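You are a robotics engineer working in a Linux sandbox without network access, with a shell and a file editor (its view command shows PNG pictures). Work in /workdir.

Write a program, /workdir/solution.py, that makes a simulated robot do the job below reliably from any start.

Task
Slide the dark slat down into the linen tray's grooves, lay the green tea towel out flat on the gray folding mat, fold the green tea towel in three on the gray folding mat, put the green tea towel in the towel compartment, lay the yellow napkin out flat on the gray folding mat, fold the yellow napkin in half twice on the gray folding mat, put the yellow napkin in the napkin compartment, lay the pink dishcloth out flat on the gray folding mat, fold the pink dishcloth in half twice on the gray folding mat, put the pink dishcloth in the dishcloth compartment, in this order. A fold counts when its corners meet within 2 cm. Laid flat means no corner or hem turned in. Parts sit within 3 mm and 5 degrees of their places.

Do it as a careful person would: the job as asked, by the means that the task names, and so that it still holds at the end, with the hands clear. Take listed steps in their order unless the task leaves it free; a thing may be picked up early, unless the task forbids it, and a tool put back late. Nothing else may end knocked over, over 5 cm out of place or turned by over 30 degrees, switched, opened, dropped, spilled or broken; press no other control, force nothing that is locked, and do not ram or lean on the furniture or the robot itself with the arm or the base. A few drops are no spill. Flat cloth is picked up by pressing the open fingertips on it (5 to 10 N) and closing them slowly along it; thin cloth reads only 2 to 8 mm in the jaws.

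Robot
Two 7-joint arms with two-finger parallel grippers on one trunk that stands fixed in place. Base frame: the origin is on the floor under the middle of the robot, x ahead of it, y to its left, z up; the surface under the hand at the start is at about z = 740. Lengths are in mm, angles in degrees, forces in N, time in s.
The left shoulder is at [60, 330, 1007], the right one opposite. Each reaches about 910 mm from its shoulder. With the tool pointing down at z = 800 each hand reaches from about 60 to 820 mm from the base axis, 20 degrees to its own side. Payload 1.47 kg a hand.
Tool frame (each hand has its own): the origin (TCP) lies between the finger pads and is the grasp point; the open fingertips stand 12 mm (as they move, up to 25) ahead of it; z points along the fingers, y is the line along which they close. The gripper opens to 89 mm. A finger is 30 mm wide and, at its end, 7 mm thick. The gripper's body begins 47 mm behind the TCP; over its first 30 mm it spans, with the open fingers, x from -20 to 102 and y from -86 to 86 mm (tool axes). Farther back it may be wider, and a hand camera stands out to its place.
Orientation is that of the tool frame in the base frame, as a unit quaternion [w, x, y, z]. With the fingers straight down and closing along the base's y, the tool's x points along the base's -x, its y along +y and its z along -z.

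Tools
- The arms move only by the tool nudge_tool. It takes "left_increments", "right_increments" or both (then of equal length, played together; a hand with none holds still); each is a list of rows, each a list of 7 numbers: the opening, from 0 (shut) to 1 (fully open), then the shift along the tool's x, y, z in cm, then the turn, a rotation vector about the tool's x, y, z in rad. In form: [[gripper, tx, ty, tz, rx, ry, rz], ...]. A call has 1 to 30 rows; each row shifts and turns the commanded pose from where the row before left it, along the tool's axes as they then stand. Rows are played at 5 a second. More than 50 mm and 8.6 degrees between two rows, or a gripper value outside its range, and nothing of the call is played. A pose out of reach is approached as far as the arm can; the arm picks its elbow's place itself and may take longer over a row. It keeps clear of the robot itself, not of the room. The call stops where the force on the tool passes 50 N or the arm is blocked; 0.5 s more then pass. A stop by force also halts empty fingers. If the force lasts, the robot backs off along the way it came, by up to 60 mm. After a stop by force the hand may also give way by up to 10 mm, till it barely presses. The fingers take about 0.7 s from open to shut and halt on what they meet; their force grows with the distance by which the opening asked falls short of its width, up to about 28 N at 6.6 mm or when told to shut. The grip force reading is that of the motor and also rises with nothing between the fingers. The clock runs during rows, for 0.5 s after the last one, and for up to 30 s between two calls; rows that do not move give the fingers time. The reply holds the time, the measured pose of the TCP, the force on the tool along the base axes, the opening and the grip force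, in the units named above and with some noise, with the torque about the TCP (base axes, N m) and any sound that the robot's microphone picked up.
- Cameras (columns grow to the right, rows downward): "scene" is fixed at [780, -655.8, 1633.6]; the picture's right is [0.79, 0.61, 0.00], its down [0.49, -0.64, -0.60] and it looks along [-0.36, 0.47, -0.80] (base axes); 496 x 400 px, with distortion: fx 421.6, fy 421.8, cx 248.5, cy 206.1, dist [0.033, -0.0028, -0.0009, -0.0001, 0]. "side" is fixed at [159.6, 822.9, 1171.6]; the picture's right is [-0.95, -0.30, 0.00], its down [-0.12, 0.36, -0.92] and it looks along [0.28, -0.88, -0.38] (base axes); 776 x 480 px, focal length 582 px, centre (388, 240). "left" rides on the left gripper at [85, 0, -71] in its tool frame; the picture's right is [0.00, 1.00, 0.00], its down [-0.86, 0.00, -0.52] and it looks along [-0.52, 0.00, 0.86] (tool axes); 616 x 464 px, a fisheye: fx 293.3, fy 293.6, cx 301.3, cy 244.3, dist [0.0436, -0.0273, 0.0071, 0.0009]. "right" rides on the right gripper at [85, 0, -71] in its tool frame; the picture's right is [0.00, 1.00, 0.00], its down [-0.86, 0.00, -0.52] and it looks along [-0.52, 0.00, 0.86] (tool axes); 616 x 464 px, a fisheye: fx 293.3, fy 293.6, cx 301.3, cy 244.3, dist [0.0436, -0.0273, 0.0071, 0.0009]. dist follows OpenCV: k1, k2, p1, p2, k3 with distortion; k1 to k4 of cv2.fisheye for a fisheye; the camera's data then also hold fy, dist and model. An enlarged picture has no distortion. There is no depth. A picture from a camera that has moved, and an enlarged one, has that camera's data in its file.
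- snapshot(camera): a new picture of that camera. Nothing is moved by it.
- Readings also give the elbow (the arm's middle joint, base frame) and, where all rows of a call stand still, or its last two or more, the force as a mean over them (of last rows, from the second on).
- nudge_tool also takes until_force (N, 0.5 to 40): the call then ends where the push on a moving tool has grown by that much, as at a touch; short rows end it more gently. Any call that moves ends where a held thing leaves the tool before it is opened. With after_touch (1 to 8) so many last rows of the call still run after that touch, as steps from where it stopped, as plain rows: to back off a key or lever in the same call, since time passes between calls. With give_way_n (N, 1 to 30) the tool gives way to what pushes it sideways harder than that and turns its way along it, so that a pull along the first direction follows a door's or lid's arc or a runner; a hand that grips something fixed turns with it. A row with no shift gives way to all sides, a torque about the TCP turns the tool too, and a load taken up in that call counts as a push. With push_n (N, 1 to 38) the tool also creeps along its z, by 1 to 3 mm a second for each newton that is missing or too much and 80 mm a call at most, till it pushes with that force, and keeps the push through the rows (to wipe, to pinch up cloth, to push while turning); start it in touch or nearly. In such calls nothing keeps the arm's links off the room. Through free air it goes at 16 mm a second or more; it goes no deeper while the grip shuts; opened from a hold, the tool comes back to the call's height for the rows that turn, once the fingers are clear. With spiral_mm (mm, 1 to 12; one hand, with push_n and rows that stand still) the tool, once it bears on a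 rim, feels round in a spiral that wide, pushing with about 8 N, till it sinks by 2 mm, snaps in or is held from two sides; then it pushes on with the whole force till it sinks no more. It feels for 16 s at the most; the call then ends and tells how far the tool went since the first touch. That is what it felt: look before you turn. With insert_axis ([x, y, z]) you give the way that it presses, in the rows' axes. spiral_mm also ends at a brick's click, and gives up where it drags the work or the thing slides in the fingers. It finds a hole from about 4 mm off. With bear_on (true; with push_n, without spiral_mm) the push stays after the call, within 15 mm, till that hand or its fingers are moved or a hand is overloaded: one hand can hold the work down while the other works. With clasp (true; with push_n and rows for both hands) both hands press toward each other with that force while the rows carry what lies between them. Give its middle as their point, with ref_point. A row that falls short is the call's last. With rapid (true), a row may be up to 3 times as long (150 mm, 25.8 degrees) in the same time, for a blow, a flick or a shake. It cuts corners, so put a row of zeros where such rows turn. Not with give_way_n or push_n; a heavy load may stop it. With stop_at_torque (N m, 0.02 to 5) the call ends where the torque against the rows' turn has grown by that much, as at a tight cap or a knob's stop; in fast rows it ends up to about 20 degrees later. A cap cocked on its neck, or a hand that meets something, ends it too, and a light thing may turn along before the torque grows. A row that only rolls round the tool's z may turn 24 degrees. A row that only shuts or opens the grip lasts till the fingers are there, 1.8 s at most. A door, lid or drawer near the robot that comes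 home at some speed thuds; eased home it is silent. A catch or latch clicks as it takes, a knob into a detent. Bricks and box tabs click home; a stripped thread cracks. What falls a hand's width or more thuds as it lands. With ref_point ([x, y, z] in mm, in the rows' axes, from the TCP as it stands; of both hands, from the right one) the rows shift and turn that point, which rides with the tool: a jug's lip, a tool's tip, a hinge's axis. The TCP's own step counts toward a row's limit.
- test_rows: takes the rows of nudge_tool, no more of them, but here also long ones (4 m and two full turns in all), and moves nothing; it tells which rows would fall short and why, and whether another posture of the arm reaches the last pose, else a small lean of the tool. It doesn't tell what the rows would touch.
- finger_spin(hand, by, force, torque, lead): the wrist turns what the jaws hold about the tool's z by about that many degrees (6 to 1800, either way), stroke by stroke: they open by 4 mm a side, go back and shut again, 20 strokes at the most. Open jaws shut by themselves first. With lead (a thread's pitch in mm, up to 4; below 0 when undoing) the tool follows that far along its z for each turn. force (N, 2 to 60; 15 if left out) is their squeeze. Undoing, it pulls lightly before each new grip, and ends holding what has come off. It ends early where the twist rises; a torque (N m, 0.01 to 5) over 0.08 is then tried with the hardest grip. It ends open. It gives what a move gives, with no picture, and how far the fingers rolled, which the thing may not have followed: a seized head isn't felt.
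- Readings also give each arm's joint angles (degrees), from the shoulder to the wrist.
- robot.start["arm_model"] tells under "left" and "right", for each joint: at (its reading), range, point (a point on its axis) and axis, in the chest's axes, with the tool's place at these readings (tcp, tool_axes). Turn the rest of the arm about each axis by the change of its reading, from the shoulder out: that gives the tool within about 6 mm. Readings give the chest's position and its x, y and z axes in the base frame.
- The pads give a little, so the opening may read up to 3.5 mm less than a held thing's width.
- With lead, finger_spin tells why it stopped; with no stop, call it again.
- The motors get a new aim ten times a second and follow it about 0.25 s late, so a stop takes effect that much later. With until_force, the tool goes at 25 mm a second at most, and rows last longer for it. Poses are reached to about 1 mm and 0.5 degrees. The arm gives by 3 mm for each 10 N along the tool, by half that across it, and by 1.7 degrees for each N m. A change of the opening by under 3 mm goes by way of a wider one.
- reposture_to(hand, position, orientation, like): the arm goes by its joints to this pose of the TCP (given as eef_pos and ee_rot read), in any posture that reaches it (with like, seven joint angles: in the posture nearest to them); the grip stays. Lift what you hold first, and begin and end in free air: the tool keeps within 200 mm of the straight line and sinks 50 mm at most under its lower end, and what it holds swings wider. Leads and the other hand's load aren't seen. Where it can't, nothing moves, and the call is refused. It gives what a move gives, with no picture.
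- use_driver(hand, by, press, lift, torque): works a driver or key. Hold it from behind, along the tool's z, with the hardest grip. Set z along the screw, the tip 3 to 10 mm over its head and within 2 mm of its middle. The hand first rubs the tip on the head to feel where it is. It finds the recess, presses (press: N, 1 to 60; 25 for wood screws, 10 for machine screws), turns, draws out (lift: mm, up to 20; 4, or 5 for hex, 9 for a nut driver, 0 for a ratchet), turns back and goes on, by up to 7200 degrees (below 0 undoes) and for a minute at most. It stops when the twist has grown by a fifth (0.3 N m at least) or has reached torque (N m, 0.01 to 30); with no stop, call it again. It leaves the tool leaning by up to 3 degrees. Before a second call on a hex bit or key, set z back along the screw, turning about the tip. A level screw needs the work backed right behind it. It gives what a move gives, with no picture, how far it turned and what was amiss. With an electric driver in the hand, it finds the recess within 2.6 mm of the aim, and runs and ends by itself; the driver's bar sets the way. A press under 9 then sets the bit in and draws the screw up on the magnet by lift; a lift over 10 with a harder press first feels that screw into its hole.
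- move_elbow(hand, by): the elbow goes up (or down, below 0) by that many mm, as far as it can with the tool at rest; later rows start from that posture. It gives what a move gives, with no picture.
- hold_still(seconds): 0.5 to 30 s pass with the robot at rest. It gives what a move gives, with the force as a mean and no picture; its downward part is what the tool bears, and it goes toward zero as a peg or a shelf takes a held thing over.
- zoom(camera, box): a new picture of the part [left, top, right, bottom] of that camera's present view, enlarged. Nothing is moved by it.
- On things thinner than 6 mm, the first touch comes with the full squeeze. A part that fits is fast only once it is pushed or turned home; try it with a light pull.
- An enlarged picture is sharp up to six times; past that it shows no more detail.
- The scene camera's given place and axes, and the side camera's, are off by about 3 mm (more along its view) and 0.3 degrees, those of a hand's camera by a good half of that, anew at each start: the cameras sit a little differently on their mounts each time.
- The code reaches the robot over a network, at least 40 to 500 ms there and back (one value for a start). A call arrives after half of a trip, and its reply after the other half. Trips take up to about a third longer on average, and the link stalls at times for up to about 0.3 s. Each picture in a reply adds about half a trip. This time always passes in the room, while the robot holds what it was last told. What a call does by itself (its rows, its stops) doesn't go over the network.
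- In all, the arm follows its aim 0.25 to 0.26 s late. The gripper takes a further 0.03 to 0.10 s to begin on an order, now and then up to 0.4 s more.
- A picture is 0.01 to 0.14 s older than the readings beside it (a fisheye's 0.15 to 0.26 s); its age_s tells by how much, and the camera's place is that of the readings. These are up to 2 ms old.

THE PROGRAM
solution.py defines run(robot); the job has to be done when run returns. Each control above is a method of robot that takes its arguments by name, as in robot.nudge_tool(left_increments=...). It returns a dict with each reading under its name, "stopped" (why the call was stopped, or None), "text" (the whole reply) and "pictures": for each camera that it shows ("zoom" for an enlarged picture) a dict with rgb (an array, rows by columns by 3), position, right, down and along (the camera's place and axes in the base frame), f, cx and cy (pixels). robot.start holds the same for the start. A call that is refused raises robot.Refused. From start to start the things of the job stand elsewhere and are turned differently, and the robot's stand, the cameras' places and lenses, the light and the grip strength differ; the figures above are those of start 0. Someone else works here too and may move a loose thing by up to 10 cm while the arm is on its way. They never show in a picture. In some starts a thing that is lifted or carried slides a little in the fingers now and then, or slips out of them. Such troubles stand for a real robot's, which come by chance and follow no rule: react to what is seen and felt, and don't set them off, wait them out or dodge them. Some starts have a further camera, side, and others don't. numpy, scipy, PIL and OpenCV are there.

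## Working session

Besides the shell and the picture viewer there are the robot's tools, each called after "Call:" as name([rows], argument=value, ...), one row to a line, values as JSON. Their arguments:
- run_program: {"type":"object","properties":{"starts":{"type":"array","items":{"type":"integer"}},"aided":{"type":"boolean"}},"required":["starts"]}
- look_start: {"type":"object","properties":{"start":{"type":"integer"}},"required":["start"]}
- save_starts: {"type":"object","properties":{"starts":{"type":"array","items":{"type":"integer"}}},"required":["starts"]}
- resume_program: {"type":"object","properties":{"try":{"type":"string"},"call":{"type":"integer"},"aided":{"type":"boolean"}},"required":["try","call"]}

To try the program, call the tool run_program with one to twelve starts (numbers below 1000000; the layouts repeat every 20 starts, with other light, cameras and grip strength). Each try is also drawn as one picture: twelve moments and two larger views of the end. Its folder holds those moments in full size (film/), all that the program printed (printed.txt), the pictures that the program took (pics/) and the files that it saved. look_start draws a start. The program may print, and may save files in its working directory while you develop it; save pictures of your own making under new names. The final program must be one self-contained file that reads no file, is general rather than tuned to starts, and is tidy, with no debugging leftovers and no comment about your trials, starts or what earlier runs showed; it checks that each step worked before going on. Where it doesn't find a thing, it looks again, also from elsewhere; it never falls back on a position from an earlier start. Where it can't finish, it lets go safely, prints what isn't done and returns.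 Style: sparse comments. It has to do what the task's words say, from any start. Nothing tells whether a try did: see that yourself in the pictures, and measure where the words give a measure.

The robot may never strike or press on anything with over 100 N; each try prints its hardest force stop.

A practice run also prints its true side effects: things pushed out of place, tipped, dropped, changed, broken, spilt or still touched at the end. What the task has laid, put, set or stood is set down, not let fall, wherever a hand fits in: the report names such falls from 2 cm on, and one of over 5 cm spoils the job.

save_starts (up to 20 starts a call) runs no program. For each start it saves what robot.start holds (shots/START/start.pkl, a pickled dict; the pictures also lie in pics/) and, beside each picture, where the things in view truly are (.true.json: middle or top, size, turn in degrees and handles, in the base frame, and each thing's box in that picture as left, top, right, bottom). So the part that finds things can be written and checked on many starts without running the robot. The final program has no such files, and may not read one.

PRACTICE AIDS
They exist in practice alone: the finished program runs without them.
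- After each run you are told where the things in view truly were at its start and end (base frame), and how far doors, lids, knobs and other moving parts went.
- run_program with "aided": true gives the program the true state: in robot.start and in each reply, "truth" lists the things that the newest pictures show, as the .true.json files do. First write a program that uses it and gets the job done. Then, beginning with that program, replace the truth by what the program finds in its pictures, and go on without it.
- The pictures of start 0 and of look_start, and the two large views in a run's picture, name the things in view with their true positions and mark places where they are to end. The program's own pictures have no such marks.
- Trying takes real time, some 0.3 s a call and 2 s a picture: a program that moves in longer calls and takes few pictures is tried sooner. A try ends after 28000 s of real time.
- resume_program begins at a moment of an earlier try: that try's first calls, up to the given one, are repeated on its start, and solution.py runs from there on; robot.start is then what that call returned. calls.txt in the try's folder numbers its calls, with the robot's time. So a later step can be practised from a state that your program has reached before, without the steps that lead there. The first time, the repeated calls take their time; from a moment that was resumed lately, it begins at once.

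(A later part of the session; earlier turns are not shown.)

```bash
cd /workdir; cat dev/p2_see.py dev/p3_hold.py
```

```text
def project(picture, points):
    """Pixels of a hand camera's fisheye picture at which these points show."""
    d = np.asarray(points, float) - picture["position"]
    x, y, z = d @ picture["right"], d @ picture["down"], d @ picture["along"]
    r = np.hypot(x, y) + 1e-9
    t = np.arctan2(r, z)
    scale = t * (1 + sum(k * np.minimum(t, 1.3) ** (2 * i + 2) for i, k in enumerate(picture["dist"]))) / r
    return np.stack([picture["f"] * x * scale + picture["cx"], picture["fy"] * y * scale + picture["cy"]], -1)


def clear_part(picture, width):
    """The pixels of a hand camera that neither the gripper nor the lens's rim hides."""
    rows, cols = picture["rgb"].shape[:2]
    v, u = np.mgrid[:rows, :cols]
    u, v = np.abs(u - picture["cx"]), v - picture["cy"]
    gap = 1.25 * width
    finger = (v > 22 + 0.2 * width) & (u > gap - 12 - 0.3 * np.clip(v - 40, 0, 60)) & (u < gap + 45 + 0.9 * (v - 22))
    return (~finger & (v < 150) & (np.hypot(u, v) < 318)).astype(np.uint8)


class Plan:
    """A picture laid out on a level plane, rows along x and columns along y."""

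    def __init__(self, view, centre, size, z, res=1.0):
        picture, clear, white = view
        self.origin, self.res, self.z = np.subtract(centre[:2], np.divide(size, 2)), res, z
        self.eye = np.array(picture["position"], float)
        rows, cols = (math.ceil(side / res / 4) for side in size)
        coarse = np.moveaxis(np.mgrid[:rows, :cols], 0, -1) * 4 + 1.5
        points = np.dstack([self.place(coarse), np.full((rows, cols), z)])
        uv = cv2.resize(project(picture, points).astype(np.float32), (cols * 4, rows * 4))
        self.rgb = cv2.remap(picture["rgb"], uv, None, cv2.INTER_CUBIC).astype(np.float32) / white
        self.seen = cv2.remap(clear, uv, None, cv2.INTER_NEAREST) > 0
        level = np.log(cv2.GaussianBlur(self.rgb, (0, 0), 0.8) + 4)
        self.red, self.blue = level[..., 0] - level[..., 1], level[..., 2] - level[..., 1]
        self.light = np.exp(level[..., 1]) - 4

    def place(self, cells):
        return self.origin + np.asarray(cells, float) * self.res

    def cell(self, points):
        return (np.asarray(points, float) - self.origin) / self.res

    def sample(self, layer, points):
        cells = np.moveaxis(self.cell(points), -1, 0)
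        return ndimage.map_coordinates(np.asarray(layer, np.float32), cells, order=1)

    def grid(self):
        return self.place(np.moveaxis(np.mgrid[:self.seen.shape[0], :self.seen.shape[1]], 0, -1))

    def colour(self, name):
        """Pixels surely of that colour, and pixels that may be."""
        r, b = self.red, self.blue
        if name == "green":
            sure, maybe = (r < -0.15) & (b < -0.15), r + 0.45 * b < -0.085
            maybe &= r < 0.035
        elif name == "yellow":
            sure, maybe = (b < -0.75) & (r < -0.36 * b), (b < -0.38) & (r < -0.42 * b)
        else:
            sure, maybe = (r > 0.25) & (b > -0.15), (r + 0.5 * b > 0.09) & (b > -0.2)
        return sure & self.seen & (self.light > 12), maybe & self.seen

    def likeness(self, name):
        """From -1 to 1, how much each cell looks like that thing; 0 where it may be hidden."""
        r, b = self.red, self.blue
        dark_wood = np.minimum(r + 0.55 * b - 0.105, -0.08 - b) / 0.04
        cloth = np.any([self.colour(c)[0] for c in CLOTHS], axis=0)
        if name == "slat":
            level, hidden = dark_wood, (self.light < 22) & (np.hypot(r, b) < 0.2)
        elif name == "tray":
            level, hidden = np.minimum(r - 0.17, -0.33 - b) / 0.08, cloth | (dark_wood > 0.6)
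        else:
            level, hidden = np.minimum(b + 0.055, 0.1 - np.abs(r)) / 0.04, cloth
        return np.clip(level, -1, 1) * (self.seen & ~hidden)

    def patches(self, name, least):
        """The places of the cells of each patch of at least that area that looks like the thing."""
        mask = cv2.GaussianBlur(self.likeness(name).astype(np.float32), (0, 0), 1.2 / self.res) > 0.15
        labels, count = ndimage.label(mask)
        sizes = np.bincount(labels.ravel())[1:] * self.res ** 2
        return [self.place(np.argwhere(labels == i + 1)) for i in np.argsort(-sizes) if sizes[i] >= least]

    def shadow(self, points):
        """Where points in space show on the plane."""
        d = np.asarray(points, float) - self.eye
        return self.eye[:2] + d[..., :2] * (self.z - self.eye[2]) / np.minimum(d[..., 2:], -5.0)

    def cloth_mask(self, name):
        sure, maybe = self.colour(name)
        disc = lambda mm: cv2.getStructuringElement(cv2.MORPH_ELLIPSE, (int(mm / self.res) | 1,) * 2)
        sure = cv2.morphologyEx(sure.astype(np.uint8), cv2.MORPH_OPEN, disc(3))
        mask = ((maybe & (cv2.dilate(sure, disc(33)) > 0)) | (sure > 0)).astype(np.uint8)
        mask = cv2.morphologyEx(cv2.morphologyEx(mask, cv2.MORPH_CLOSE, disc(5)), cv2.MORPH_OPEN, disc(3))
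        labels, count = ndimage.label(mask)
        if not count:
            return mask > 0
        weight = ndimage.sum(sure, labels, range(1, count + 1))
        return ndimage.binary_fill_holes(labels == 1 + np.argmax(weight)) & (weight.max() * self.res ** 2 > 300)


class Tip(NamedTuple):
    """A point of a cloth's outline, with the directions and straight lengths of its two edges."""
    at: np.ndarray
    angle: float
    inward: np.ndarray
    edges: tuple
    runs: tuple
    index: int

    @property
    def squareness(self):
        """From 0 to 1, how much it looks like a free corner of the cloth."""
        return math.exp(-((self.angle - 90) / 22) ** 2) * min(1, min(self.runs) / 50)


class Shape:
    """A cloth's outline as seen from above, a point every millimetre."""

    def __init__(self, plan, mask):
        self.plan, self.mask = plan, mask
        self.area = mask.sum() * plan.res ** 2
        self.centre = plan.place(ndimage.center_of_mass(mask))
        self.whole = bool(plan.seen[ndimage.binary_dilation(mask, iterations=3)].all()
                          and not (mask[[0, -1]].any() or mask[:, [0, -1]].any()))
        line = max(cv2.findContours(mask.astype(np.uint8), cv2.RETR_EXTERNAL, cv2.CHAIN_APPROX_NONE)[0], key=len)
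        line = ndimage.gaussian_filter1d(plan.place(line[:, 0, ::-1]), 1.5, axis=0, mode="wrap")
        if cv2.contourArea(line.astype(np.float32), True) < 0:
            line = line[::-1]
        line = np.vstack([line, line[:1]])
        along = np.r_[0, np.cumsum(np.linalg.norm(np.diff(line, axis=0), axis=1))]
        self.line = np.stack([np.interp(np.arange(int(along[-1])), along, line[:, i]) for i in (0, 1)], 1)
        self.tips, self.quad = self.find_tips(), Quad(self.line)
        other = ((plan.red > 0.16) | (plan.red < -0.1)) & plan.seen & ~ndimage.binary_dilation(mask, iterations=4)
        self.room = ndimage.distance_transform_edt(~ndimage.binary_opening(other, iterations=2)) * plan.res
        level = cv2.GaussianBlur(np.log(plan.light + 4), (0, 0), 1.0)
        self.slope = np.gradient(level) * ndimage.binary_erosion(mask, iterations=5)

    def weave(self, a, b, inward):
        """Up to 1, how well the pattern follows the line from a to b, on its inner side and in its worse half."""
        points = np.linspace(a, b, 120)[:, None] + np.arange(10, 50, 2)[:, None] * inward
        slope = self.plan.sample(self.slope[0], points) + 1j * self.plan.sample(self.slope[1], points)
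        turned = (np.abs(slope) * np.exp(4j * (np.angle(slope) - math.radians(bearing(b - a))))).reshape(2, -1)
        return float((turned.real.sum(1) / (np.abs(turned).sum(1) + 1e-9)).min())

    def edge(self, way, aside):
        """The outermost reach of the middle of the side that faces that way, its direction and the length behind it."""
        c = self.quad.facing(way)
        out, middle = -perp(unit(c[1] - c[0])), (c[0] + c[1]) / 2
        near = self.line[np.abs((self.line - middle) @ perp(out)) < aside]
        return middle + out * ((near - middle) @ out).max(), out, (dist(c[0], c[3]) + dist(c[1], c[2])) / 2

    def span(self, first, last):
        way = 1 if last >= first else -1
        return self.line[np.arange(first, last + way, way) % len(self.line)]

    def run(self, index, way):
        """How far the outline goes on nearly straight."""
        for length in range(20, len(self.line) // 2, 5):
            part = self.span(index + 3 * way, index + length * way)
            if np.abs((part - part[0]) @ perp(unit(part[-1] - part[0]))).max() > 2.5 + 0.035 * length:
                break
        return length - 5

    def find_tips(self):
        ahead, back = np.roll(self.line, -16, 0) - self.line, np.roll(self.line, 16, 0) - self.line
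        cross = ahead[:, 0] * back[:, 1] - ahead[:, 1] * back[:, 0]
        angle = np.degrees(np.arctan2(cross, (ahead * back).sum(1))) % 360
        tips = []
        for i in np.flatnonzero((angle == ndimage.minimum_filter1d(angle, 31, mode="wrap")) & (angle < 150)):
            runs = self.run(i, 1), self.run(i, -1)
            lines = []
            for way, length in zip((1, -1), runs):
                part = self.span(i + 4 * way, i + min(length, 45) * way)
                axis = np.linalg.svd(part - part.mean(0))[2][0]
                lines.append((part.mean(0), axis * np.sign(axis @ (part[-1] - part[0]))))
            (p, a), (q, b) = lines
            at = p + a * ((q - p) @ perp(b)) / (a @ perp(b) + 1e-9)
            at = self.line[i] + unit(at - self.line[i]) * min(dist(at, self.line[i]), 4.0)
            opening = (bearing(b) - bearing(a)) % 360
            tips.append(Tip(at, opening, heading(bearing(a) + opening / 2), (a, b), runs, int(i)))
        return tips


def white_of(picture):
    """The camera's colour cast, from the mat: the bluest of the large gray areas in view."""
    rgb = cv2.blur(picture["rgb"], (5, 5))[:280:3, 100:-100:3].reshape(-1, 3).astype(float) + 4
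    tint = np.log(rgb[:, [0, 2]] / rgb[:, [1]])
    tint = tint[(np.linalg.norm(tint, axis=1) < 0.28) & (rgb[:, 1] > 40) & (rgb[:, 1] < 135)]
    if len(tint) < 200:
        return np.ones(3, np.float32)
    centre = np.median(tint[np.argsort(tint[:, 0] - 2 * tint[:, 1])[:max(200, len(tint) // 4)]], axis=0)
    for _ in range(3):
        centre = np.median(tint[np.linalg.norm(tint - centre, axis=1) < 0.04], axis=0)
    return np.exp([centre[0], 0.0, centre[1]]).astype(np.float32)


class Quad:
    """The four straight sides that fit an outline best, corners counter-clockwise."""

    def __init__(self, line):
        self.corners = cv2.boxPoints(cv2.minAreaRect(line.astype(np.float32))).astype(float)
        if cv2.contourArea(self.corners.astype(np.float32), True) < 0:
            self.corners = self.corners[::-1]
        for band in (30, 14, 8):
            sides = []
            for a, b in zip(self.corners, np.roll(self.corners, -1, 0)):
                along, across = (line - a) @ unit(b - a) / dist(a, b), (line - a) @ perp(unit(b - a))
                part = line[(along > 0.08) & (along < 0.92) & (np.abs(across) < band)]
                part = part if len(part) > 20 else np.array([a, b])
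                sides.append((part.mean(0), np.linalg.svd(part - part.mean(0), full_matrices=False)[2][0]))
            self.corners = np.array([p + a * ((q - p) @ perp(b)) / (a @ perp(b) + 1e-9)
                                     for (p, a), (q, b) in zip(np.roll(np.array(sides), 1, 0), sides)])
        self.centre = self.corners.mean(0)
        self.sides = np.roll(self.corners, -1, 0) - self.corners
        self.lengths = np.linalg.norm(self.sides, axis=1)
        rim = np.linspace(self.corners, self.corners + self.sides, 40, axis=1)
        self.gaps = np.linalg.norm(rim[:, :, None] - line[::2], axis=3).min(2)  # from along each side to the outline
        self.misfit = float(self.gaps.max())

    def facing(self, way):
        """Corners (front right, front left, back left, back right) seen along that bearing."""
        first = int(np.argmax(self.sides @ heading(way + 90) / self.lengths))
        return np.roll(self.corners, -first, 0)


CORNERS = np.array(list(itertools.product((-0.5, 0.5), repeat=3)))
EDGES = np.array([(i, i | bit) for i in range(8) for bit in (1, 2, 4) if not i & bit])


class Box(NamedTuple):
    """A block in space; the columns of `axes` are its own x, y and z."""
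    centre: np.ndarray
    axes: np.ndarray
    size: tuple

    @classmethod
    def level(cls, xy, foot, yaw, size):
        return cls(np.array([*xy, foot + size[2] / 2]), Rotation.from_euler("z", yaw, degrees=True).as_matrix(), size)

    @property
    def xy(self):
        return self.centre[:2]

    @property
    def yaw(self):
        return bearing(self.axes[:, 0])

    def at(self, x=0.0, y=0.0, z=0.0):
        return self.centre + self.axes @ [x, y, z]

    def local(self, xy):
        return (np.asarray(xy, float) - self.xy) @ self.axes[:2, :2]

    def covers(self, xy, margin=0.0):
        return (np.abs(self.local(xy)) < np.array(self.size[:2]) / 2 + margin).all(-1)

    def room(self, xy, way):
        """How far it is from a place on the block to its edge, going that way."""
        local, way = self.local(xy), way @ self.axes[:2, :2]
        k = int(np.argmax(np.abs(way)))
        return self.size[k] / 2 - local[k] * np.sign(way[k])

    def corners(self):
        return self.centre + (CORNERS * self.size) @ self.axes.T

    def moved(self, step):
        """Shifted (mm) and turned (degrees) along and about its own axes."""
        turn = cv2.Rodrigues(np.radians(np.asarray(step[3:], float)))[0]
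        return Box(self.at(*step[:3]), self.axes @ turn, self.size)

    def summed(self, plan, sums):
        """The sum of a layer over the block's silhouette, from the layer's running sums along its rows."""
        a, b = plan.cell(plan.shadow(self.corners()))[EDGES.T]
        first, last = min(a[:, 0].min(), b[:, 0].min()), max(a[:, 0].max(), b[:, 0].max())
        rows = first + (last - first) * np.linspace(0.004, 0.996, 125)
        t = (rows[:, None] - a[:, 0]) / (b[:, 0] - a[:, 0] + 1e-9)
        cols, on = a[:, 1] + t * (b[:, 1] - a[:, 1]) + 0.5, (t >= 0) & (t <= 1)
        ends = np.r_[np.where(on, cols, 1e6).min(1), np.where(on, cols, -1e6).max(1)]
        value = ndimage.map_coordinates(sums, [np.r_[rows, rows] + 1, ends], order=1, mode="nearest")
        return (value[125:] - value[:125]).mean() * (last - first) * plan.res ** 2

    def fitted(self, plans, name, spread, rounds=2):
        """The nearby pose whose silhouettes match best, and how well, from 0 to 1; `spread` frees the six moves."""
        running = lambda layer: np.cumsum(np.pad(layer, 1), axis=1, dtype=np.float32)
        layers = [p.likeness(name) for p in plans]
        sums, free, box = [running(layer) for layer in layers], np.diag(spread)[np.flatnonzero(spread)], self
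        score = lambda b, tables=sums: sum(b.summed(p, t) for p, t in zip(plans, tables))
        for k in range(rounds):
            simplex = np.vstack([np.zeros(len(free)), np.eye(len(free))]) * (-0.4) ** k
            best = optimize.minimize(lambda x: -score(box.moved(x @ free)), simplex[0], method="Nelder-Mead",
                                     bounds=[(-6, 6)] * len(free),
                                     options=dict(initial_simplex=simplex, xatol=0.01, fatol=0.5, maxfev=400))
            box = box.moved(best.x @ free)
        wider = box._replace(size=tuple(s + 10 for s in box.size))
        alike, seen = [running(layer > 0) for layer in layers], [running(layer != 0) for layer in layers]
        inside = score(box, alike)
        return box, inside / max(score(wider, alike) + score(box, seen) - inside, 0.3 * box.size[0] * box.size[1])


# Balls that enclose a hand: tool x, tool y, height above the fingertips, radius.
BULK = np.array([[0, 0, 85, 45], [0, 25, 105, 40], [0, -25, 105, 40], [0, 0, 150, 45],
                 [85, 0, 95, 22], [0, 0, 200, 52], [0, 0, 265, 55]], float)


def clearance(poses):
    left, right = (tcp + (BULK[:, :3] * [1, 1, -1] + [0, 0, TIP]) @ axes.T
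                   for tcp, axes in (p.frame() for p in poses.values()))
    return (np.linalg.norm(left[:, None] - right, axis=2) - BULK[:, 3:] - BULK[:, 3]).min()


def sag(pose):
    """How much lower than their middle the leaning fingertips reach."""
    ridge = heading(pose.yaw)
    return np.abs(np.sin(np.radians([pose.lean @ ridge, pose.lean @ perp(ridge)]))) @ [15.0, pose.w / 2]


def track(*stages):
    return {h: [stage[h] for stage in stages] for h in stages[0]}


def crossed(places):
    """Whether the nearer hand is so far on the other's side that the arms would meet."""
    return len(places) == 2 and any(
        SIDE[h] * p[1] < -190 and p[0] < places[OTHER[h]][0] + 40 and SIDE[h] * (p[1] - places[OTHER[h]][1]) < 130
        for h, p in places.items())


class Hold:
    """One or two pinches on a line of a cloth; `way` is the bearing from the cloth's body toward that line.

    The fingers close across the line, or else along the given bearings, which run roughly along it."""

    def __init__(self, spots, way, along=None):
        self.spots, self.hands, self.offset = spots, list(spots), 90 if along else 0
        self.centre = np.mean(list(spots.values()), axis=0)
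        self.gap, self.line, self.base = 0.0, way + 90, {}
        if len(spots) == 2:
            self.gap = dist(*spots.values())
            self.line = 90 + wrap(bearing(spots["left"] - spots["right"]) - 90)
        self.flip = math.copysign(90, wrap(way - self.line))
        self.way = self.line + self.flip
        self.twist = {h: float(np.clip(wrap(along[h] - self.line, 180), -45, 45)) if along else 0.0 for h in spots}

    @classmethod
    def pairs(cls, spots, way, along=None):
        """Both ways to share two spots between the hands."""
        return [cls({h: spots[i] for h, i in zip(HANDS, order)}, way,
                    along and {h: along[i] for h, i in zip(HANDS, order)}) for order in ((0, 1), (1, 0))]

    def line_for(self, way):
        near = 90 if self.gap else self.line
        return near + wrap(way - self.flip - near)

    def places(self, centre, line, gap=None):
        half = heading(line) * (self.gap if gap is None else gap) / 2
        return {h: centre + SIDE[h] * half for h in self.hands}

    def suit(self, goals, level=True):
        """Turns the hands so that the wrists can follow to the goals (centre, way); gives the strain of that."""
        stages = [(self.spots, self.line)]
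        stages += [(self.places(centre, self.line_for(way)), self.line_for(way)) for centre, way in goals]
        if self.gap and any(abs(line - 90) > 110 or crossed(places) for places, line in stages):
            return math.inf
        turns = [[(max(abs(wrist_turn(h, places[h], line + base)) for places, line in stages), base)
                  for base in range(self.offset - 720, 721, 180)] for h in self.hands]
        best = math.inf, None
        for choice in itertools.product(*(sorted(t)[:2] for t in turns)):
            self.base = {h: base for h, (_, base) in zip(self.hands, choice)}
            turn, poses = max(choice)[0], self.grips(44, level=level)
            if poses and turn < 160:
                strain = max(turn - 100, 0) ** 2 / 20 + turn / 20
                strain += sum(np.linalg.norm(p.lean) * (3 if 0 < self.gap < 120 else 0.5)
                              + 4 * max(230 - stretch_of(h, p), 0) for h, p in poses.items())
                best = min(best, (strain, self.base), key=lambda option: option[0])
        self.base = best[1]
        reach = max(dist(xy, SHOULDER[h][:2]) for places, _ in stages for h, xy in places.items())
        return best[0] + 0.3 * max(reach - 700, 0) + 0.1 * abs(stages[-1][1] - self.line)

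    def steer(self, start, end, way):
        """For one hand: of the turn toward that way, keeps as much as the wrist can make from start to end."""
        hand = self.hands[0]
        first, last = (wrist_turn(hand, xy, self.line_for(way) + self.base[hand]) for xy in (start, end))
        turn, room = (first + last) / 2, 145 - abs(last - first) / 2
        self.base[hand] += float(np.clip(wrap(turn), -room, room)) - turn

    def inward(self, hand, pose):
        """The direction along the held line from this hand toward the other."""
        return -SIDE[hand] * heading(pose.yaw - self.base[hand])

    def apart(self, poses, level):
        """Leans the hands away from each other till they are clear; None if that is not enough."""
        for tilt in range(0, 27, 2):
            out = {}
            for h, p in poses.items():
                out[h] = reaching(h, p.but(lean=p.lean + self.inward(h, p) * tilt), heading(p.yaw) if level else None)
            if not self.gap or clearance(out) > 14:
                return out
        return None

    def grips(self, opening, lean=0.0, level=True):
        for share in (1.0, 0.6, 0.3, 0.0):
            poses = {h: Pose(*xy, MAT_Z, self.line + share * self.twist[h] + self.base[h],
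                             *(-lean * heading(self.way)), opening) for h, xy in self.spots.items()}
            if share and any(abs(wrist_turn(h, p.xy, p.yaw)) > 140 for h, p in poses.items()):
                continue
            poses = self.apart(poses, level)
            if poses:
                return poses
        return None

    def poses(self, centre, z, way, gap=None, lean=(0.0, 0.0), level=False):
        line = self.line_for(way)
        places = self.places(centre, line, gap)
        poses = self.apart({h: Pose(*xy, z, line + self.base[h], *lean) for h, xy in places.items()}, level)
        if not poses:
            raise Setback("the hands would meet")
        return poses


def easiest(holds, goals, level=True):
    """The hold that strains the arms least on the way to the goals."""
    strains = [hold.suit(goals, level) for hold in holds]
    if min(strains) == math.inf:
        raise Setback("the hands cannot reach round the cloth")
    return holds[int(np.argmin(strains))]
```

```bash
cd /workdir; cat dev/p4_bench.py dev/p8_run.py; sed -n 178,208p dev/p7_cloth.py; cat exp/common.py exp/e9.py; cat dev/build.sh dev/st.sh
```

```text
def rectangle(points, foot, size):
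    """A level block over a patch of points, with its long side along its y and its x away from the robot."""
    centre, sides, angle = cv2.minAreaRect(points.astype(np.float32))
    return Box.level(centre, foot, wrap(angle + 90 * (sides[0] > sides[1]), 180), size)


class Bench:
    """What the hand cameras have shown of the mat, the tray and the loose things."""
    GROOVE, DIVIDER = 169.0, -15.0  # along the tray from its middle, toward the end with the slat

    def __init__(self, rig):
        self.rig, self.white = rig, {}
        self.mat = self.tray = None
        self.slat_end, self.napkin_inner = 1, True
        self.plans = []

    def view(self, hand):
        picture = self.rig.snapshot(hand)
        if hand not in self.white:
            self.white[hand] = white_of(picture)
        return picture, clear_part(picture, self.rig.aim[hand].w), self.white[hand]

    @staticmethod
    def above(hand, xy, z=1040.0):
        """The pose that puts the hand's camera over a place."""
        return reaching(hand, Pose(xy[0] - 70, xy[1], z, SIDE[hand] * 180, 12, 0, FULL_OPEN))

    def parked(self, hand, out=0.0):
        return Pose(400, SIDE[hand] * (330 + out) - 40, 980, SIDE[hand] * 180, w=self.rig.aim[hand].w)

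    def withdraw(self):
        """Opens the hands and takes them up, apart and to their sides, one at a time."""
        rig = self.rig
        rig.move({h: p.but(w=max(p.w, 40), up=3) for h, p in rig.aim.items()}, rest=1)
        for h in sorted(HANDS, key=lambda h: -rig.aim[h].x):
            p, gap = rig.aim[h], rig.aim[h].xy - rig.aim[OTHER[h]].xy
            p = p.but(z=max(p.z, 850))
            rig.move({h: [p, p.but(xy=p.xy + unit(gap) * np.clip(280 - np.linalg.norm(gap), 0, 70), z=max(p.z, 900))]})
        for h in sorted(HANDS, key=lambda h: SIDE[h] * rig.aim[h].y + rig.aim[h].x / 2):
            rig.move({h: self.parked(h)})

    def overview(self, attempt=0):
        """Looks at the whole bench with both hands, from other places at each attempt."""
        x, y = ((590, 190), (520, 300), (640, 150))[attempt % 3]
        self.rig.travel({h: self.above(h, (x, SIDE[h] * y - 70)) for h in HANDS}, rest=1)
        views = [self.view(h) for h in HANDS]
        for h in HANDS:
            self.rig.tidy_arm(h)
        self.plans = [Plan(view, (550, -50), (620, 1200), 762, 2.0) for view in views]
        return views

    def survey(self):
        for attempt in range(3):
            views = self.overview(attempt)
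            self.tray, self.mat = self.locate("tray", TRAY_SIZE), self.locate("mat", MAT_SIZE)
            if self.tray and self.mat:
                break
        else:
            raise Setback("the tray or the mat is not in sight")
        nearest = lambda at: min(views, key=lambda view: dist(view[0]["position"], at))
        ends = {end: self.tray.at(y=end * self.GROOVE) for end in (1, -1)}
        self.slat_end = max(ends, key=lambda end: self.ribs(nearest(ends[end]), self.tray, end)[1])
        inner, outer = (self.lettering(nearest(box.centre), box) for box in self.compartments()[1:])
        self.napkin_inner = inner > outer
        log("SURVEY", self.tray.xy.round(1), round(self.tray.yaw, 1), self.mat.xy.round(1), round(self.mat.yaw, 1), self.slat_end, round(inner, 1), round(outer, 1))  # DEV

    def locate(self, name, size):
        patches = [patch for plan in self.plans for patch in plan.patches(name, 0.15 * size[0] * size[1])[:1]]
        for points in [np.vstack(patches), *patches] if patches else ():
            box, match = rectangle(points, TABLE_Z, size).fitted(self.plans, name, (8, 8, 0, 0, 0, 2), 3)
            if match > 0.8:
                return box
        return None

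    def recheck_tray(self, view):
        """Follows the tray if the view shows that it was moved."""
        plan = Plan(view, self.tray.centre, (420, 940), 762, 2.0)
        tray, match = self.tray.fitted([plan], "tray", (8, 8, 0, 0, 0, 1))
        log("TRAY", (tray.xy - self.tray.xy).round(1), round(tray.yaw, 1), round(match, 2))  # DEV
        if match > 0.85 and np.abs(tray.corners() - self.tray.corners()).max() > 9:
            self.tray = tray

    def ribs(self, view, tray, end):
        """How far along the tray the groove in its far wall is, by the bright tops of its ribs, and how clearly."""
        wall = TRAY_SIZE[0] / 2 - WALL
        plan = Plan(view, tray.at(wall, end * self.GROOVE), (80, 80), RIM_Z, 0.5)
        along = end * self.GROOVE + np.arange(-28, 28.1, 0.25)
        offset = np.abs(np.arange(-15, 15.1, 0.25))
        tops, sides = np.abs(offset - 8.3) < 1.9, (offset < 4.2) | (offset > 12.4)
        best = 0.0, end * self.GROOVE
        for inset in np.arange(0.5, 6, 0.5):
            strip = [[tray.at(wall - inset - k, y)[:2] for y in along] for k in (-1.5, 0, 1.5)]
            profile = np.log(plan.sample(plan.light, strip).mean(0) + 4)
            answer = np.convolve(profile, tops / tops.sum() - sides / sides.sum(), "valid")
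            best = max(best, (answer.max(), along[60 + answer.argmax()]))
        return best[::-1]

    @staticmethod
    def lettering(view, box):
        """The height of the label in a compartment; the shorter word has the taller letters."""
        plan = Plan(view, box.centre, (240, 240), TRAY_FLOOR)
        cells = [[box.at(x, y)[:2] for y in range(-55, 56)] for x in range(-55, 56)]
        strokes = np.abs(np.diff(np.log(plan.sample(plan.light, cells) + 4), axis=1)).mean(1)
        strokes = np.maximum(strokes - np.median(strokes), 0)
        return strokes[strokes > 0.25 * strokes.max()].sum() / (strokes.max() + 1e-9)

    def compartments(self):
        """The long compartment, then the small ones from the inner to the outer."""
        end = TRAY_SIZE[1] / 2 - WALL / 2
        walls = self.slat_end * np.array([-end, self.DIVIDER, self.GROOVE, end])
        return [Box.level(self.tray.at(y=(a + b) / 2)[:2], TRAY_FLOOR, self.tray.yaw,
                          (TRAY_SIZE[0] - 2 * WALL, abs(b - a) - WALL, RIM_Z - TRAY_FLOOR))
                for a, b in zip(walls, walls[1:])]

    def compartment(self, name):
        return self.compartments()[0 if name == "green" else 1 if (name == "yellow") == self.napkin_inner else 2]

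    def floor(self, xy):
        if self.tray.covers(xy, -WALL):
            return TRAY_FLOOR
        return MAT_Z if self.mat.covers(xy, 10) else TABLE_Z

    def in_wall(self, pose):
        """Whether the fingers at this pose would stand in a wall of the tray."""
        tcp, axes = pose.frame()
        points = tcp + np.array([(x, side * (pose.w / 2 + 8 + 0.45 * back), TIP - back) for x in (-15, 0, 15)
                                 for side in np.linspace(-1, 1, 13) for back in (0, 18, 36)]) @ axes.T
        inside = np.any([box.covers(points[:, :2], -3) for box in self.compartments()], axis=0)
        return bool((self.tray.covers(points[:, :2], 3) & ~inside & (points[:, 2] < RIM_Z + 2)).any())

    def overlap(self, pose):
        """How far the lowered fingers of a hand that is outside the tray reach over its near wall."""
        x, y = self.tray.local(pose.xy)
        if abs(y) > TRAY_SIZE[1] / 2 + 25 or self.tray.covers(pose.xy, -WALL):
            return -1.0
        ridge = np.abs(heading(pose.yaw - self.tray.yaw))
        behind = -40 * np.tan(np.radians(pose.lean)) @ heading(self.tray.yaw)
        return x + max(behind, 0) + ridge @ [15, pose.w / 2 + 25] + TRAY_SIZE[0] / 2 + 5

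    def off_tray(self, poses):
        return {h: p.but(xy=p.xy - heading(self.tray.yaw) * max(self.overlap(p), 0)) for h, p in poses.items()}


NAMES = {"green": "green tea towel", "yellow": "yellow napkin", "pink": "pink dishcloth"}
SAVED, VAR, DEV_LIMIT = [], {}, 380  # DEV


def run(robot):
    rng = np.random.default_rng(int(abs(robot.start["left_eef_pos"][0] * 10 + robot.start["pictures"]["left"]["position"][1] * 100)))  # DEV
    pick = lambda *a: a[rng.integers(len(a))]  # DEV
    VAR.update(cloth=pick(*CLOTHS), fs=pick(9, 14), stroke=pick(12, 24)); log("VAR", VAR)  # DEV
    rig = Rig(robot)
    bench = Bench(rig)
    jobs = [("sliding the slat into the grooves", Slat(bench).install)]
    jobs += [("folding and putting away the " + NAMES[name], lambda name=name: Cloth(bench, name).put_away())
             for name in CLOTHS]
    jobs = {"green": jobs[1:], "yellow": jobs[2:], "pink": jobs[:1:-1]}[VAR["cloth"]]  # DEV
    try:
        bench.survey()
        while jobs and jobs[0][1]():
            print(round(rig.last["time_s"]), "done", jobs[0][0][-12:])  # DEV
            jobs.pop(0)
    except (Setback, robot.Refused) as e:
        print("Stopped:", e)
    rig.move({h: [p.but(w=max(p.w, 40), up=2), p.but(w=max(p.w, 40), z=max(p.z, 900)), bench.parked(h).but(w=FULL_OPEN)]
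              for h, p in rig.aim.items()})
    jobs = jobs[:1]  # DEV
    for what, _ in jobs:
        print("Not done:", what)
        self.trail(hold)

    def trail_from(self, hand):
        """Lets go with the other hand and trails the cloth with this one."""
        rig, other = self.rig, OTHER[hand]
        rig.go({other: rig.aim[other].but(w=40, up=3)}, rest=2)
        rig.travel({other: self.bench.parked(other, 190).but(up=70)})
        hold = Hold({hand: rig.aim[hand].xy}, self.mat.yaw - 90 * SIDE[hand])
        hold.base[hand] = rig.aim[hand].yaw - hold.line
        self.trail(hold)

    def trail(self, hold):
        hand = hold.hands[0]
        way, hang = self.mat.yaw - 90 * SIDE[hand], math.hypot(self.length, self.width) - 30
        end = self.mat.xy + heading(way) * min(hang / 2 - 15, 205)
        start = end - heading(way) * (hang + (10 if self.oblong else 50))
        hold.steer(start, end, way)
        self.place = self.mat.xy
        self.rig.travel({OTHER[hand]: self.bench.parked(OTHER[hand], 150)})
        self.lay(hold, self.entry(hold, start, way, hang), end, way)
        self.fingers.smooth_open({hand: heading(way)}, 44)

    def spot_at(self, tip, toward):
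        """Where and along which bearing to pinch a tip whose hem should run that way."""
        k = int(np.argmax(np.dot(tip.edges, toward)))
        edge = tip.edges[k]
        if tip.squareness > 0.3 and edge @ toward > 0.85:
            return tip.at + edge * (self.PLEAT / 2 + self.FLAP) + perp(edge) * (1 - 2 * k) * self.HEM, bearing(edge)
        return tip.at + unit(tip.inward + 0.5 * toward) * (24 + self.FLAP), bearing(toward)

    def held_before(self, spots):


SAVED, VAR, DEV_LIMIT = [], dict(stroke=16, fs=12), 1e9


def setup(robot):
    rig = Rig(robot)
    bench = Bench(rig)
    bench.tray = Box.level((652, -130), 740, 0, TRAY_SIZE); bench.mat = Box.level((401, -70), 740, 0, MAT_SIZE)
    return rig, bench


def which(bench):
    hand = "left" if bench.rig.aim["left"].z > bench.rig.aim["right"].z else "right"
    plan = Plan(bench.view(hand), bench.mat.xy, (290, 500), MAT_Z)
    return max(CLOTHS, key=lambda n: plan.cloth_mask(n).sum())


FILM = []


def peek(rig, hand, text=""):
    z = rig.robot.zoom(camera=hand, box=[191, 200, 411, 365])["pictures"]["zoom"]["rgb"][:, :, ::-1]
    z = cv2.resize(np.clip(z * (170 / np.percentile(z.max(2), 85)), 0, 255).astype(np.uint8), (380, 285), interpolation=cv2.INTER_AREA)
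    cv2.putText(z, "%s w%.1f F%.1f" % (text, rig.width(hand), rig.force(hand)[2]), (4, 16), 0, 0.55, (0, 255, 255), 1)
    FILM.append(z); film()


def top(cloth, text=""):
    shape = cloth.look(); plan = cloth.shot[0]; r, c = plan.cell(shape.centre).astype(int)
    z = np.clip(plan.rgb, 0, 255)[:, :, ::-1]; z = np.pad(z, ((200, 200), (200, 200), (0, 0)))[r + 80:r + 320, c + 40:c + 360]
    z = cv2.resize(np.clip(z * (170 / np.percentile(z.max(2), 85)), 0, 255).astype(np.uint8), (380, 285))
    cv2.putText(z, text, (4, 16), 0, 0.55, (0, 255, 255), 1)
    FILM.append(z); film(); print(text, shape.quad.lengths.round(), round(shape.quad.misfit), shape.quad.centre.round())
    return shape


def film():
    ims = FILM + [FILM[0] * 0] * (-len(FILM) % 5)
    cv2.imwrite("strip.png", np.vstack([np.hstack(ims[i:i + 5]) for i in range(0, len(ims), 5)]))


def slow_pinch(cloth, hand, grip, push, layers, force=9, shots=True):
    f, rig = cloth.fingers, cloth.rig
    p = f.press({hand: f.lowered(grip, (layers + 1) / 2)}, force)[hand]
    steps = max(4, math.ceil(grip.w / 10))
    log("MEAS", np.round(rig.measured(hand), 1))
    for k in range(1, steps + 2):
        shut, last = min(k / steps, 1), k > steps
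        q = p.but(xy=p.xy + push * (p.w / 2 * shut + 1.2 * last), w=p.w * (1 - shut), up=tip_lead(p.w * (1 - shut)) - tip_lead(p.w) + 0.8 * last)
        rig.go({hand: q}, rest=2)
        if shots and not last: peek(rig, hand, "k%d" % k)


def quarter(self, shape, way, bite, aside, comp, release, shots=False):
    rig, hand = self.rig, "right"
    edge, out, length = shape.edge(way)
    ahead, hang = heading(way), length - bite
    opening = bite + 5
    hold = easiest([Hold({hand: edge - out * (bite - opening / 2) + [aside, 0]}, bearing(out))], [(self.mat.xy, way)])
    self.fingers.pinch(hold.grips(opening, 4.0), 2, {hand: -out})
    self.peel(hold, hang)
    at = lambda centre, height, **how: hold.poses(centre, MAT_Z + height, way, **how)
    free_end = self.mat.xy + ahead * length / 4
    back, end = free_end - ahead * (hang - 3), free_end - ahead * (bite - comp)
    rig.go(at(free_end + ahead * 60, hang + 20), rest=1)
    rig.go(track(at(free_end - ahead * 35, hang - 35), at(back + ahead * 25, 35), at(back, 22)), step=[35, 40, 20])
    radius = dist(back, end) / 2
    rig.go(track(*[at((back + end) / 2 - ahead * radius * math.cos(t), 22 - 10 * t / math.pi + radius * math.sin(t), lean=ahead * release * max(t / math.pi * 2 - 1, 0))
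                        for t in np.linspace(0.4, math.pi, 8)]), rest=1)
    peek(rig, hand, "end")
    p = rig.aim[hand]
    if release:
        s, c = math.sin(math.radians(release)), math.cos(math.radians(release))
        rig.go({hand: p.but(up=20 * s, w=40, xy=p.xy + ahead * 20 * c)}, least=2, rest=1); peek(rig, hand, "open")
        q = rig.aim[hand]
        rig.go({hand: [q.but(xy=q.xy + ahead * 20), q.but(xy=q.xy + ahead * 45, up=2)]}, step=10, rest=1); peek(rig, hand, "swept")
        rig.go({hand: rig.aim[hand].but(up=60)})
    else:
        self.fingers.smooth_open({hand: ahead}, bite + 4, 3)
    print("free end", free_end.round())


def big(cloth, shape):
    rig = cloth.rig; hand = cloth.shot[1]; u, v = project(cloth.shot[2], [*shape.centre, 745]); r = 150 if cloth.oblong else 95
    z = rig.robot.zoom(camera=hand, box=[int(u - r), int(max(v - r * .75, 0)), int(u + r), int(v + r * .75)])["pictures"]["zoom"]["rgb"][:, :, ::-1]
    FILM.append(cv2.resize(np.clip(z * (170 / np.percentile(z.max(2), 85)), 0, 255).astype(np.uint8), (380, 285), interpolation=cv2.INTER_AREA)); film()


def wide(rig, hand, text=""):
    z = rig.snapshot(hand)["rgb"][90:420, 81:521, ::-1]
    z = cv2.resize(np.clip(z * (170 / np.percentile(z.max(2), 85)), 0, 255).astype(np.uint8), (380, 285), interpolation=cv2.INTER_AREA)
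    cv2.putText(z, "%s w%.1f F%.1f" % (text, rig.width(hand), rig.force(hand)[2]), (4, 16), 0, 0.55, (0, 255, 255), 1)
    FILM.append(z); film()


def top_pinch(cloth, hand, grip, force, pace, shots=False):
    f, rig = cloth.fingers, cloth.rig
    p = f.press({hand: f.lowered(grip, 1.5)}, force)[hand]
    rig.go({hand: p}, step=2, rest=2)
    p = p.but(up=0.25 * (rig.force(hand)[2] - force))
    steps = math.ceil(grip.w / pace)
    path = [p.but(w=p.w * (1 - k / steps), up=tip_lead(p.w * (1 - max(k - 1, 0) / steps)) - tip_lead(p.w)) for k in range(steps + 1)]
    rig.go({hand: path[:steps // 2 + 1]}, rest=2); peek(rig, hand, "F%d mid" % force)
    rig.go({hand: path[steps // 2 + 1:]}, rest=2); peek(rig, hand, "shut")
    return p


def scene(rig, xyz, r=50):
    d = np.array(xyz, float) - [780, -655.8, 1633.6]; u, v = 248 + 421 * (d @ [.79, .61, 0]) / (d @ [-.36, .47, -.8]), 206 + 421 * (d @ [.49, -.64, -.6]) / (d @ [-.36, .47, -.8])
    z = rig.robot.zoom(camera="scene", box=[int(u - r), int(v - r * .75), int(u + r), int(v + r * .75)])["pictures"]["zoom"]["rgb"][:, :, ::-1]
    FILM.append(cv2.resize(z, (380, 285), interpolation=cv2.INTER_AREA)); film()


def crease2(self, shape, force, ridge, aside=0.0, way=90):
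    rig, hand = self.rig, "right"
    c = shape.quad.facing(way); out = unit(c[0] + c[1] - c[2] - c[3]); length = dist(c[0] + c[1], c[2] + c[3]) / 2
    hold = easiest([Hold({hand: shape.quad.centre + [aside, 0]}, bearing(out))], [(self.mat.xy, way)])
    self.fingers.pinch(hold.grips(ridge), 2, None, force); peek(rig, hand, "shut")
    hang = (length - ridge) / 2
    rig.go(hold.poses(hold.centre, MAT_Z + length / 2, hold.way), rest=1); wide(rig, hand, "up"); scene(rig, [*hold.centre, 810])
    end = self.mat.xy + heading(way) * (hang - length / 4); start = end - heading(way) * (hang + 60)
    self.lay(hold, self.entry(hold, start, way, hang), end, way); peek(rig, hand, "laid")
    self.fingers.tip_over([hand], way, 4)


def crease3(self, shape, force, ridge, bias, aside=0.0, way=90):
    rig, hand = self.rig, "right"
    c = shape.quad.facing(way); out = unit(c[0] + c[1] - c[2] - c[3]); length = dist(c[0] + c[1], c[2] + c[3]) / 2
    hold = easiest([Hold({hand: shape.quad.centre + [aside, 0] + out * bias}, bearing(out))], [(self.mat.xy, way)])
    self.fingers.pinch(hold.grips(ridge), 2, None, force); peek(rig, hand, "shut")
    hang = (length - ridge) / 2
    rig.go(hold.poses(hold.centre, MAT_Z + length / 2, hold.way), rest=1); scene(rig, [*hold.centre, 810])
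    end = self.mat.xy + heading(way) * (hang - length / 4); start = end - heading(way) * (hang + 60)
    self.lay(hold, self.entry(hold, start, way, hang), end, way); peek(rig, hand, "laid"); scene(rig, [*(end - heading(way) * 40), 750], 35)
    self.fingers.tip_over([hand], way, 4)


def crease4(self, shape, force, ridge, bias, inset=20, way=90):
    rig = self.rig
    c = shape.quad.facing(way); length = dist(c[0] + c[1], c[2] + c[3]) / 2
    hang = (length - ridge) / 2
    end = self.mat.xy + heading(way) * (hang - length / 4 + 40); start = end - heading(way) * (hang + 60)
    share = 0.5 + bias / length
    a, b = c[3] + (c[0] - c[3]) * share, c[2] + (c[1] - c[2]) * share
    along = unit(b - a)
    hold = easiest(Hold.pairs([a + along * inset, b - along * inset], bearing(-perp(along))), [(start, way), (end, way)])
    print(np.round(list(hold.grips(ridge).values())))
    self.fingers.pinch(hold.grips(ridge), 2, None, force); peek(rig, "right", "shut"); peek(rig, "left", "shut")
    rig.go(hold.poses(hold.centre, MAT_Z + length / 2, hold.way), rest=1); scene(rig, [*hold.centre, 810])
    self.lay(hold, self.entry(hold, start, way, hang), end, way); peek(rig, "right", "laid"); scene(rig, [*(end - heading(way) * 40), 750], 35)
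    self.fingers.tip_over(HANDS, way, 4)


def near(cloth, shape, name="near.png", r=85):
    hand = cloth.shot[1]; u, v = project(cloth.shot[2], [*shape.centre, 745])
    cv2.imwrite(name, cloth.rig.robot.zoom(camera=hand, box=[int(u - r), int(v - r), int(u + r), int(v + r)])["pictures"]["zoom"]["rgb"][:, :, ::-1])


def run(robot):
    rig, bench = setup(robot)
    cloth = Cloth(bench, "yellow"); cloth.place = bench.mat.xy
    shape = cloth.look(); print(shape.quad.lengths.round())
    f = cloth.fingers; t0, r0 = f.tip_over, f.roll_out
    def t1(*a): scene(rig, [400, 20, 750], 50); t0(*a)
    def r1(*a): peek(rig, "right", "end"); wide(rig, "left"); r0(*a)
    f.tip_over, f.roll_out = t1, r1
    l0 = cloth.lower_end
    def l1(*a): wide(rig, "right"); scene(rig, [400, 0, 770], 40); return l0(*a)
    cloth.lower_end = l1
    cloth.halve(shape); shape = top(cloth); big(cloth, shape); near(cloth, shape, "n1.png", 125)
    cloth.quarter(shape); shape = top(cloth); big(cloth, shape); near(cloth, shape, "n2.png")
#!/bin/bash
cd /workdir; cat dev/p[0-9]_*.py > solution.py; python3 -m py_compile solution.py && wc -l solution.py
cd /workdir; for d in runs/$1_start*; do echo -n "${d##*start}: "; grep -h -E '^(STATE|SETBACK)' $d/log.txt | awk '$1=="SETBACK"{printf "! "; next} {if($2!=c){printf "[%s] ",substr($2,1,1); c=$2}; if($3=="None")printf "."; else printf " %s@%s ", $3, $4; t=$4} END{print " end", t}'; done
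```

```bash
cd /workdir; ls runs/036_start2; grep -E "^(PRESS|PINCH|LOOK|LOWER|SAVE)" runs/036_start2/log.txt; cp runs/036_start2/strip.png /tmp/o.png; bash dev/st.sh 035; bash dev/st.sh 028
```

```text
calls.txt
film
film.png
log.txt
lower02.jpg
n1.png
n2.png
pics
printed.txt
solution.py
strip.png
top00.jpg
top01.jpg
LOOK yellow area 68460.0 True [252. 264. 269. 257.] misfit 6.4 [1. 5. 6. 0.] [421. -19.] yaw -10
SAVE 0 crease
PRESS [('left', np.float64(2.5)), ('right', np.float64(8.1))]
PINCH [('left', 3.5), ('right', 2.2)]
LOOK yellow area 37811.0 True [269. 152. 266. 128.] misfit 7.8 [5. 5. 4. 2.] [405. -37.] yaw -2
SAVE 1 edge 14
PRESS [('left', np.float64(3.0)), ('right', np.float64(3.8))]
PINCH [('left', 3.1), ('right', 2.4)]
LOWER [ 8. -0.] [-115.   34.] 4
LOOK yellow area 20104.0 True [160. 154. 125. 159.] misfit 49.8 [50.  5. 13.  6.] [385.  42.] yaw -1
0: [p] .....! .........! .... end 393
1: [g] ........... 0@316  1@336 .. end 389
11: [p] .............. end 392
12: [p] .... 0@106  1@124 ...! .....! .... end 383
14: [p] ...... 0@149  1@167 ...! .. 0@297 .. 0@360  1@377 . end 396
15: [g] ...! ..! ....... 0@347  1@367  2@394 [y] . end 400
17: [y] ... 0@87  1@105 ... 0@205  1@226 ..... 0@368  1@386  end 386
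2: [y] .. 0@62  1@79 ............. end 397
3: [y] ........ 0@228 .! ....! . end 397
35: [p] ..... 0@127  1@147 .......... end 401
45: [p] .............! ...! ... end 406
8: [y] ... 0@85  1@102 ! .! .. 0@208 ... 0@300 .. 0@369 . end 389
11: [p] ...... 0@183  1@206 ....... 0@440  end 440
12: [p] .....! .... 0@214 ....! ...... end 448
13: [g] .....! ....... 0@282  1@300  2@325 [y] .... 0@433  end 433
15: [g] ................ 0@421  1@441  end 441
19: [g] ..... 0@130  1@146 ! ....... 0@326  1@342 .... end 443
2: [y] .... 0@113 ...... 0@267  1@288  2@312  3@334 [p] ..... end 449
38: [p] .... 0@102  1@124 ...... 0@288  1@309 ...... end 451
39: [y] ........ 0@194  1@211 ...... 0@364  1@380 ... end 453
40: [g] ........ 0@208  1@227 ..! ..... 0@439  end 439
5: [g] .....! .... 0@265 ...... end 436
7: [g] ............. 0@335  1@353  2@376 [y] ..! . end 445
8: [y] ... 0@86  1@105 ......! .... 0@392  1@412 . end 435
```

View /tmp/o.png

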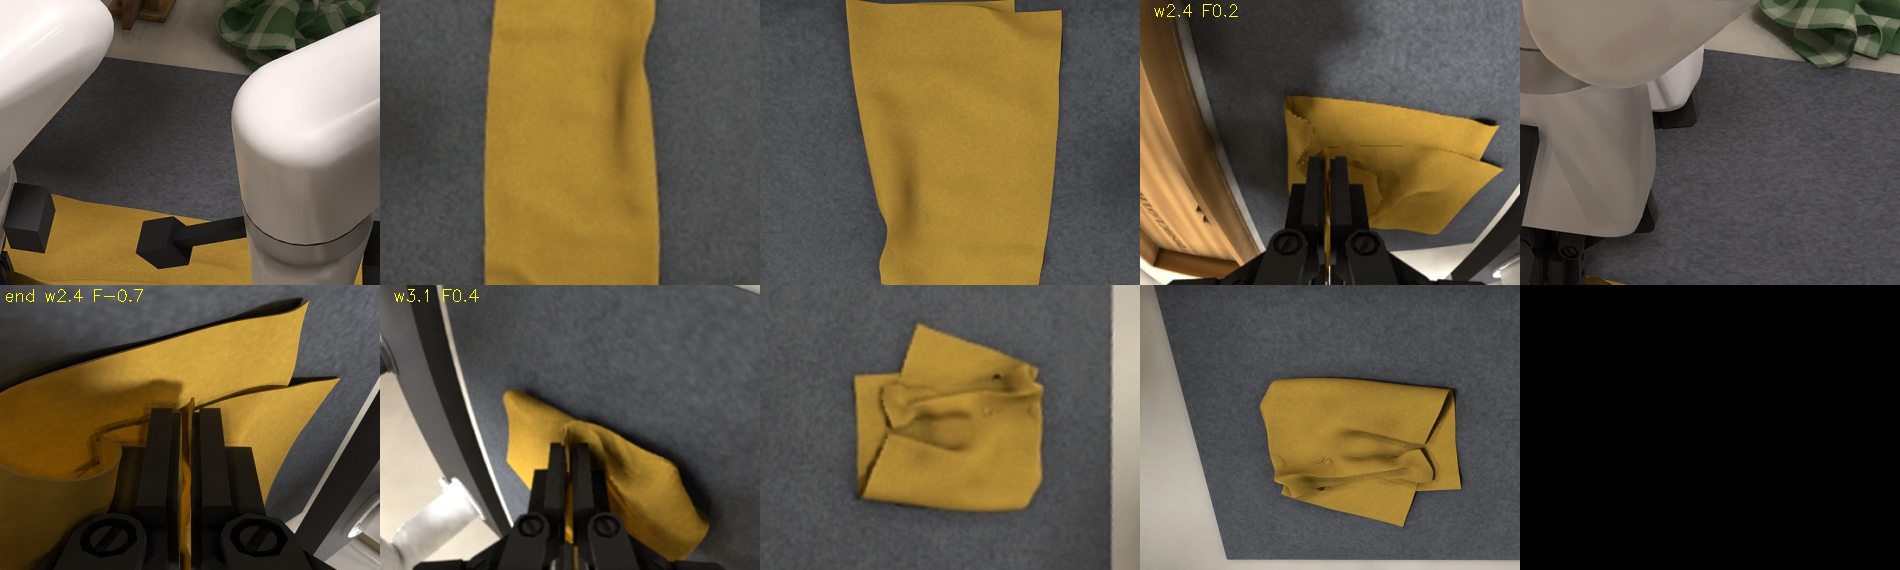

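```bash
cd /workdir; cat dev/tops.py dev/crop2.py dev/mont.py; python3 dev/tops.py 035 150 0 11 12 45
```

```text
import sys,glob,cv2,numpy as np
# usage: tops.py run width starts...
run,w=sys.argv[1],int(sys.argv[2]); rows=[]
for s in sys.argv[3:]:
    fs=sorted(glob.glob(f'/workdir/runs/{run}_start{s}/top*.jpg'))
    ims=[cv2.imread(f) for f in fs]; ims=[cv2.resize(i[10:400],(w,int(w*390/680)),interpolation=cv2.INTER_AREA) for i in ims]
    if ims: cv2.putText(ims[0],s,(5,ims[0].shape[0]-8),0,0.7,(0,0,255),2); rows+=[np.hstack(ims[k:k+1900//w]) for k in range(0,len(ims),1900//w)]
W=max(r.shape[1] for r in rows)
cv2.imwrite('/tmp/o.png',np.vstack([np.pad(r,((0,2),(0,W-r.shape[1]),(0,0))) for r in rows]))
import sys,cv2,numpy as np,re
# crop2.py run cols size half s:k,k ... : crops centred on the cloth
run,cols,size,half=sys.argv[1],int(sys.argv[2]),int(sys.argv[3]),int(sys.argv[4]); ims=[]
for a in sys.argv[5:]:
    s,ks=a.split(':')
    for k in ks.split(','):
        im=cv2.imread(f'/workdir/runs/{run}_start{s}/top{int(k):02d}.jpg')
        f=im.astype(float)+4; sat=(np.abs(np.log(f[...,2]/f[...,1]))+np.abs(np.log(f[...,0]/f[...,1]))>0.35); sat[:60]=0; sat[350:]=0; sat[:,:120]=0; sat[:,590:]=0
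        r,c=[int(np.median(v)) if len(v) else 200 for v in np.nonzero(sat)]
        im=np.pad(im,((300,300),(300,300),(0,0)))[r+300-half:r+300+half,c+300-half:c+300+half]
        im=np.clip(im*(200/np.percentile(im.max(2),92)),0,255).astype(np.uint8)
        im=cv2.resize(im,(size,size),interpolation=cv2.INTER_CUBIC if size>2*half else cv2.INTER_AREA); cv2.putText(im,f'{s} {k}',(5,size-8),0,0.6,(0,255,255),2); ims.append(im)
while len(ims)%cols: ims.append(ims[0]*0)
cv2.imwrite('/tmp/o.png',np.vstack([np.hstack(ims[i:i+cols]) for i in range(0,len(ims),cols)]))
import sys,glob,cv2,numpy as np,os
def montage(fs,cols=3,w=600,out='/tmp/o.png'):
    ims=[]
    for f in fs:
        im=cv2.imread(f) if isinstance(f,str) else f
        h=int(w*0.76); s=min(w/im.shape[1],h/im.shape[0])
        im=cv2.resize(im,None,fx=s,fy=s,interpolation=cv2.INTER_AREA if s<1 else cv2.INTER_CUBIC)
        c=np.zeros((h,w,3),np.uint8); c[:im.shape[0],:im.shape[1]]=im[:h,:w]
        if isinstance(f,str): cv2.putText(c,os.path.basename(f)[:-4],(4,14),0,0.5,(0,255,255),1)
        ims.append(c)
    while len(ims)%cols: ims.append(np.zeros_like(ims[0]))
    cv2.imwrite(out,np.vstack([np.hstack(ims[i:i+cols]) for i in range(0,len(ims),cols)]))
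if __name__=='__main__':
    cols,w=int(sys.argv[1]),int(sys.argv[2])
    montage([f for f in sys.argv[3:] if not os.path.basename(f).startswith('000_')],cols,w)
```

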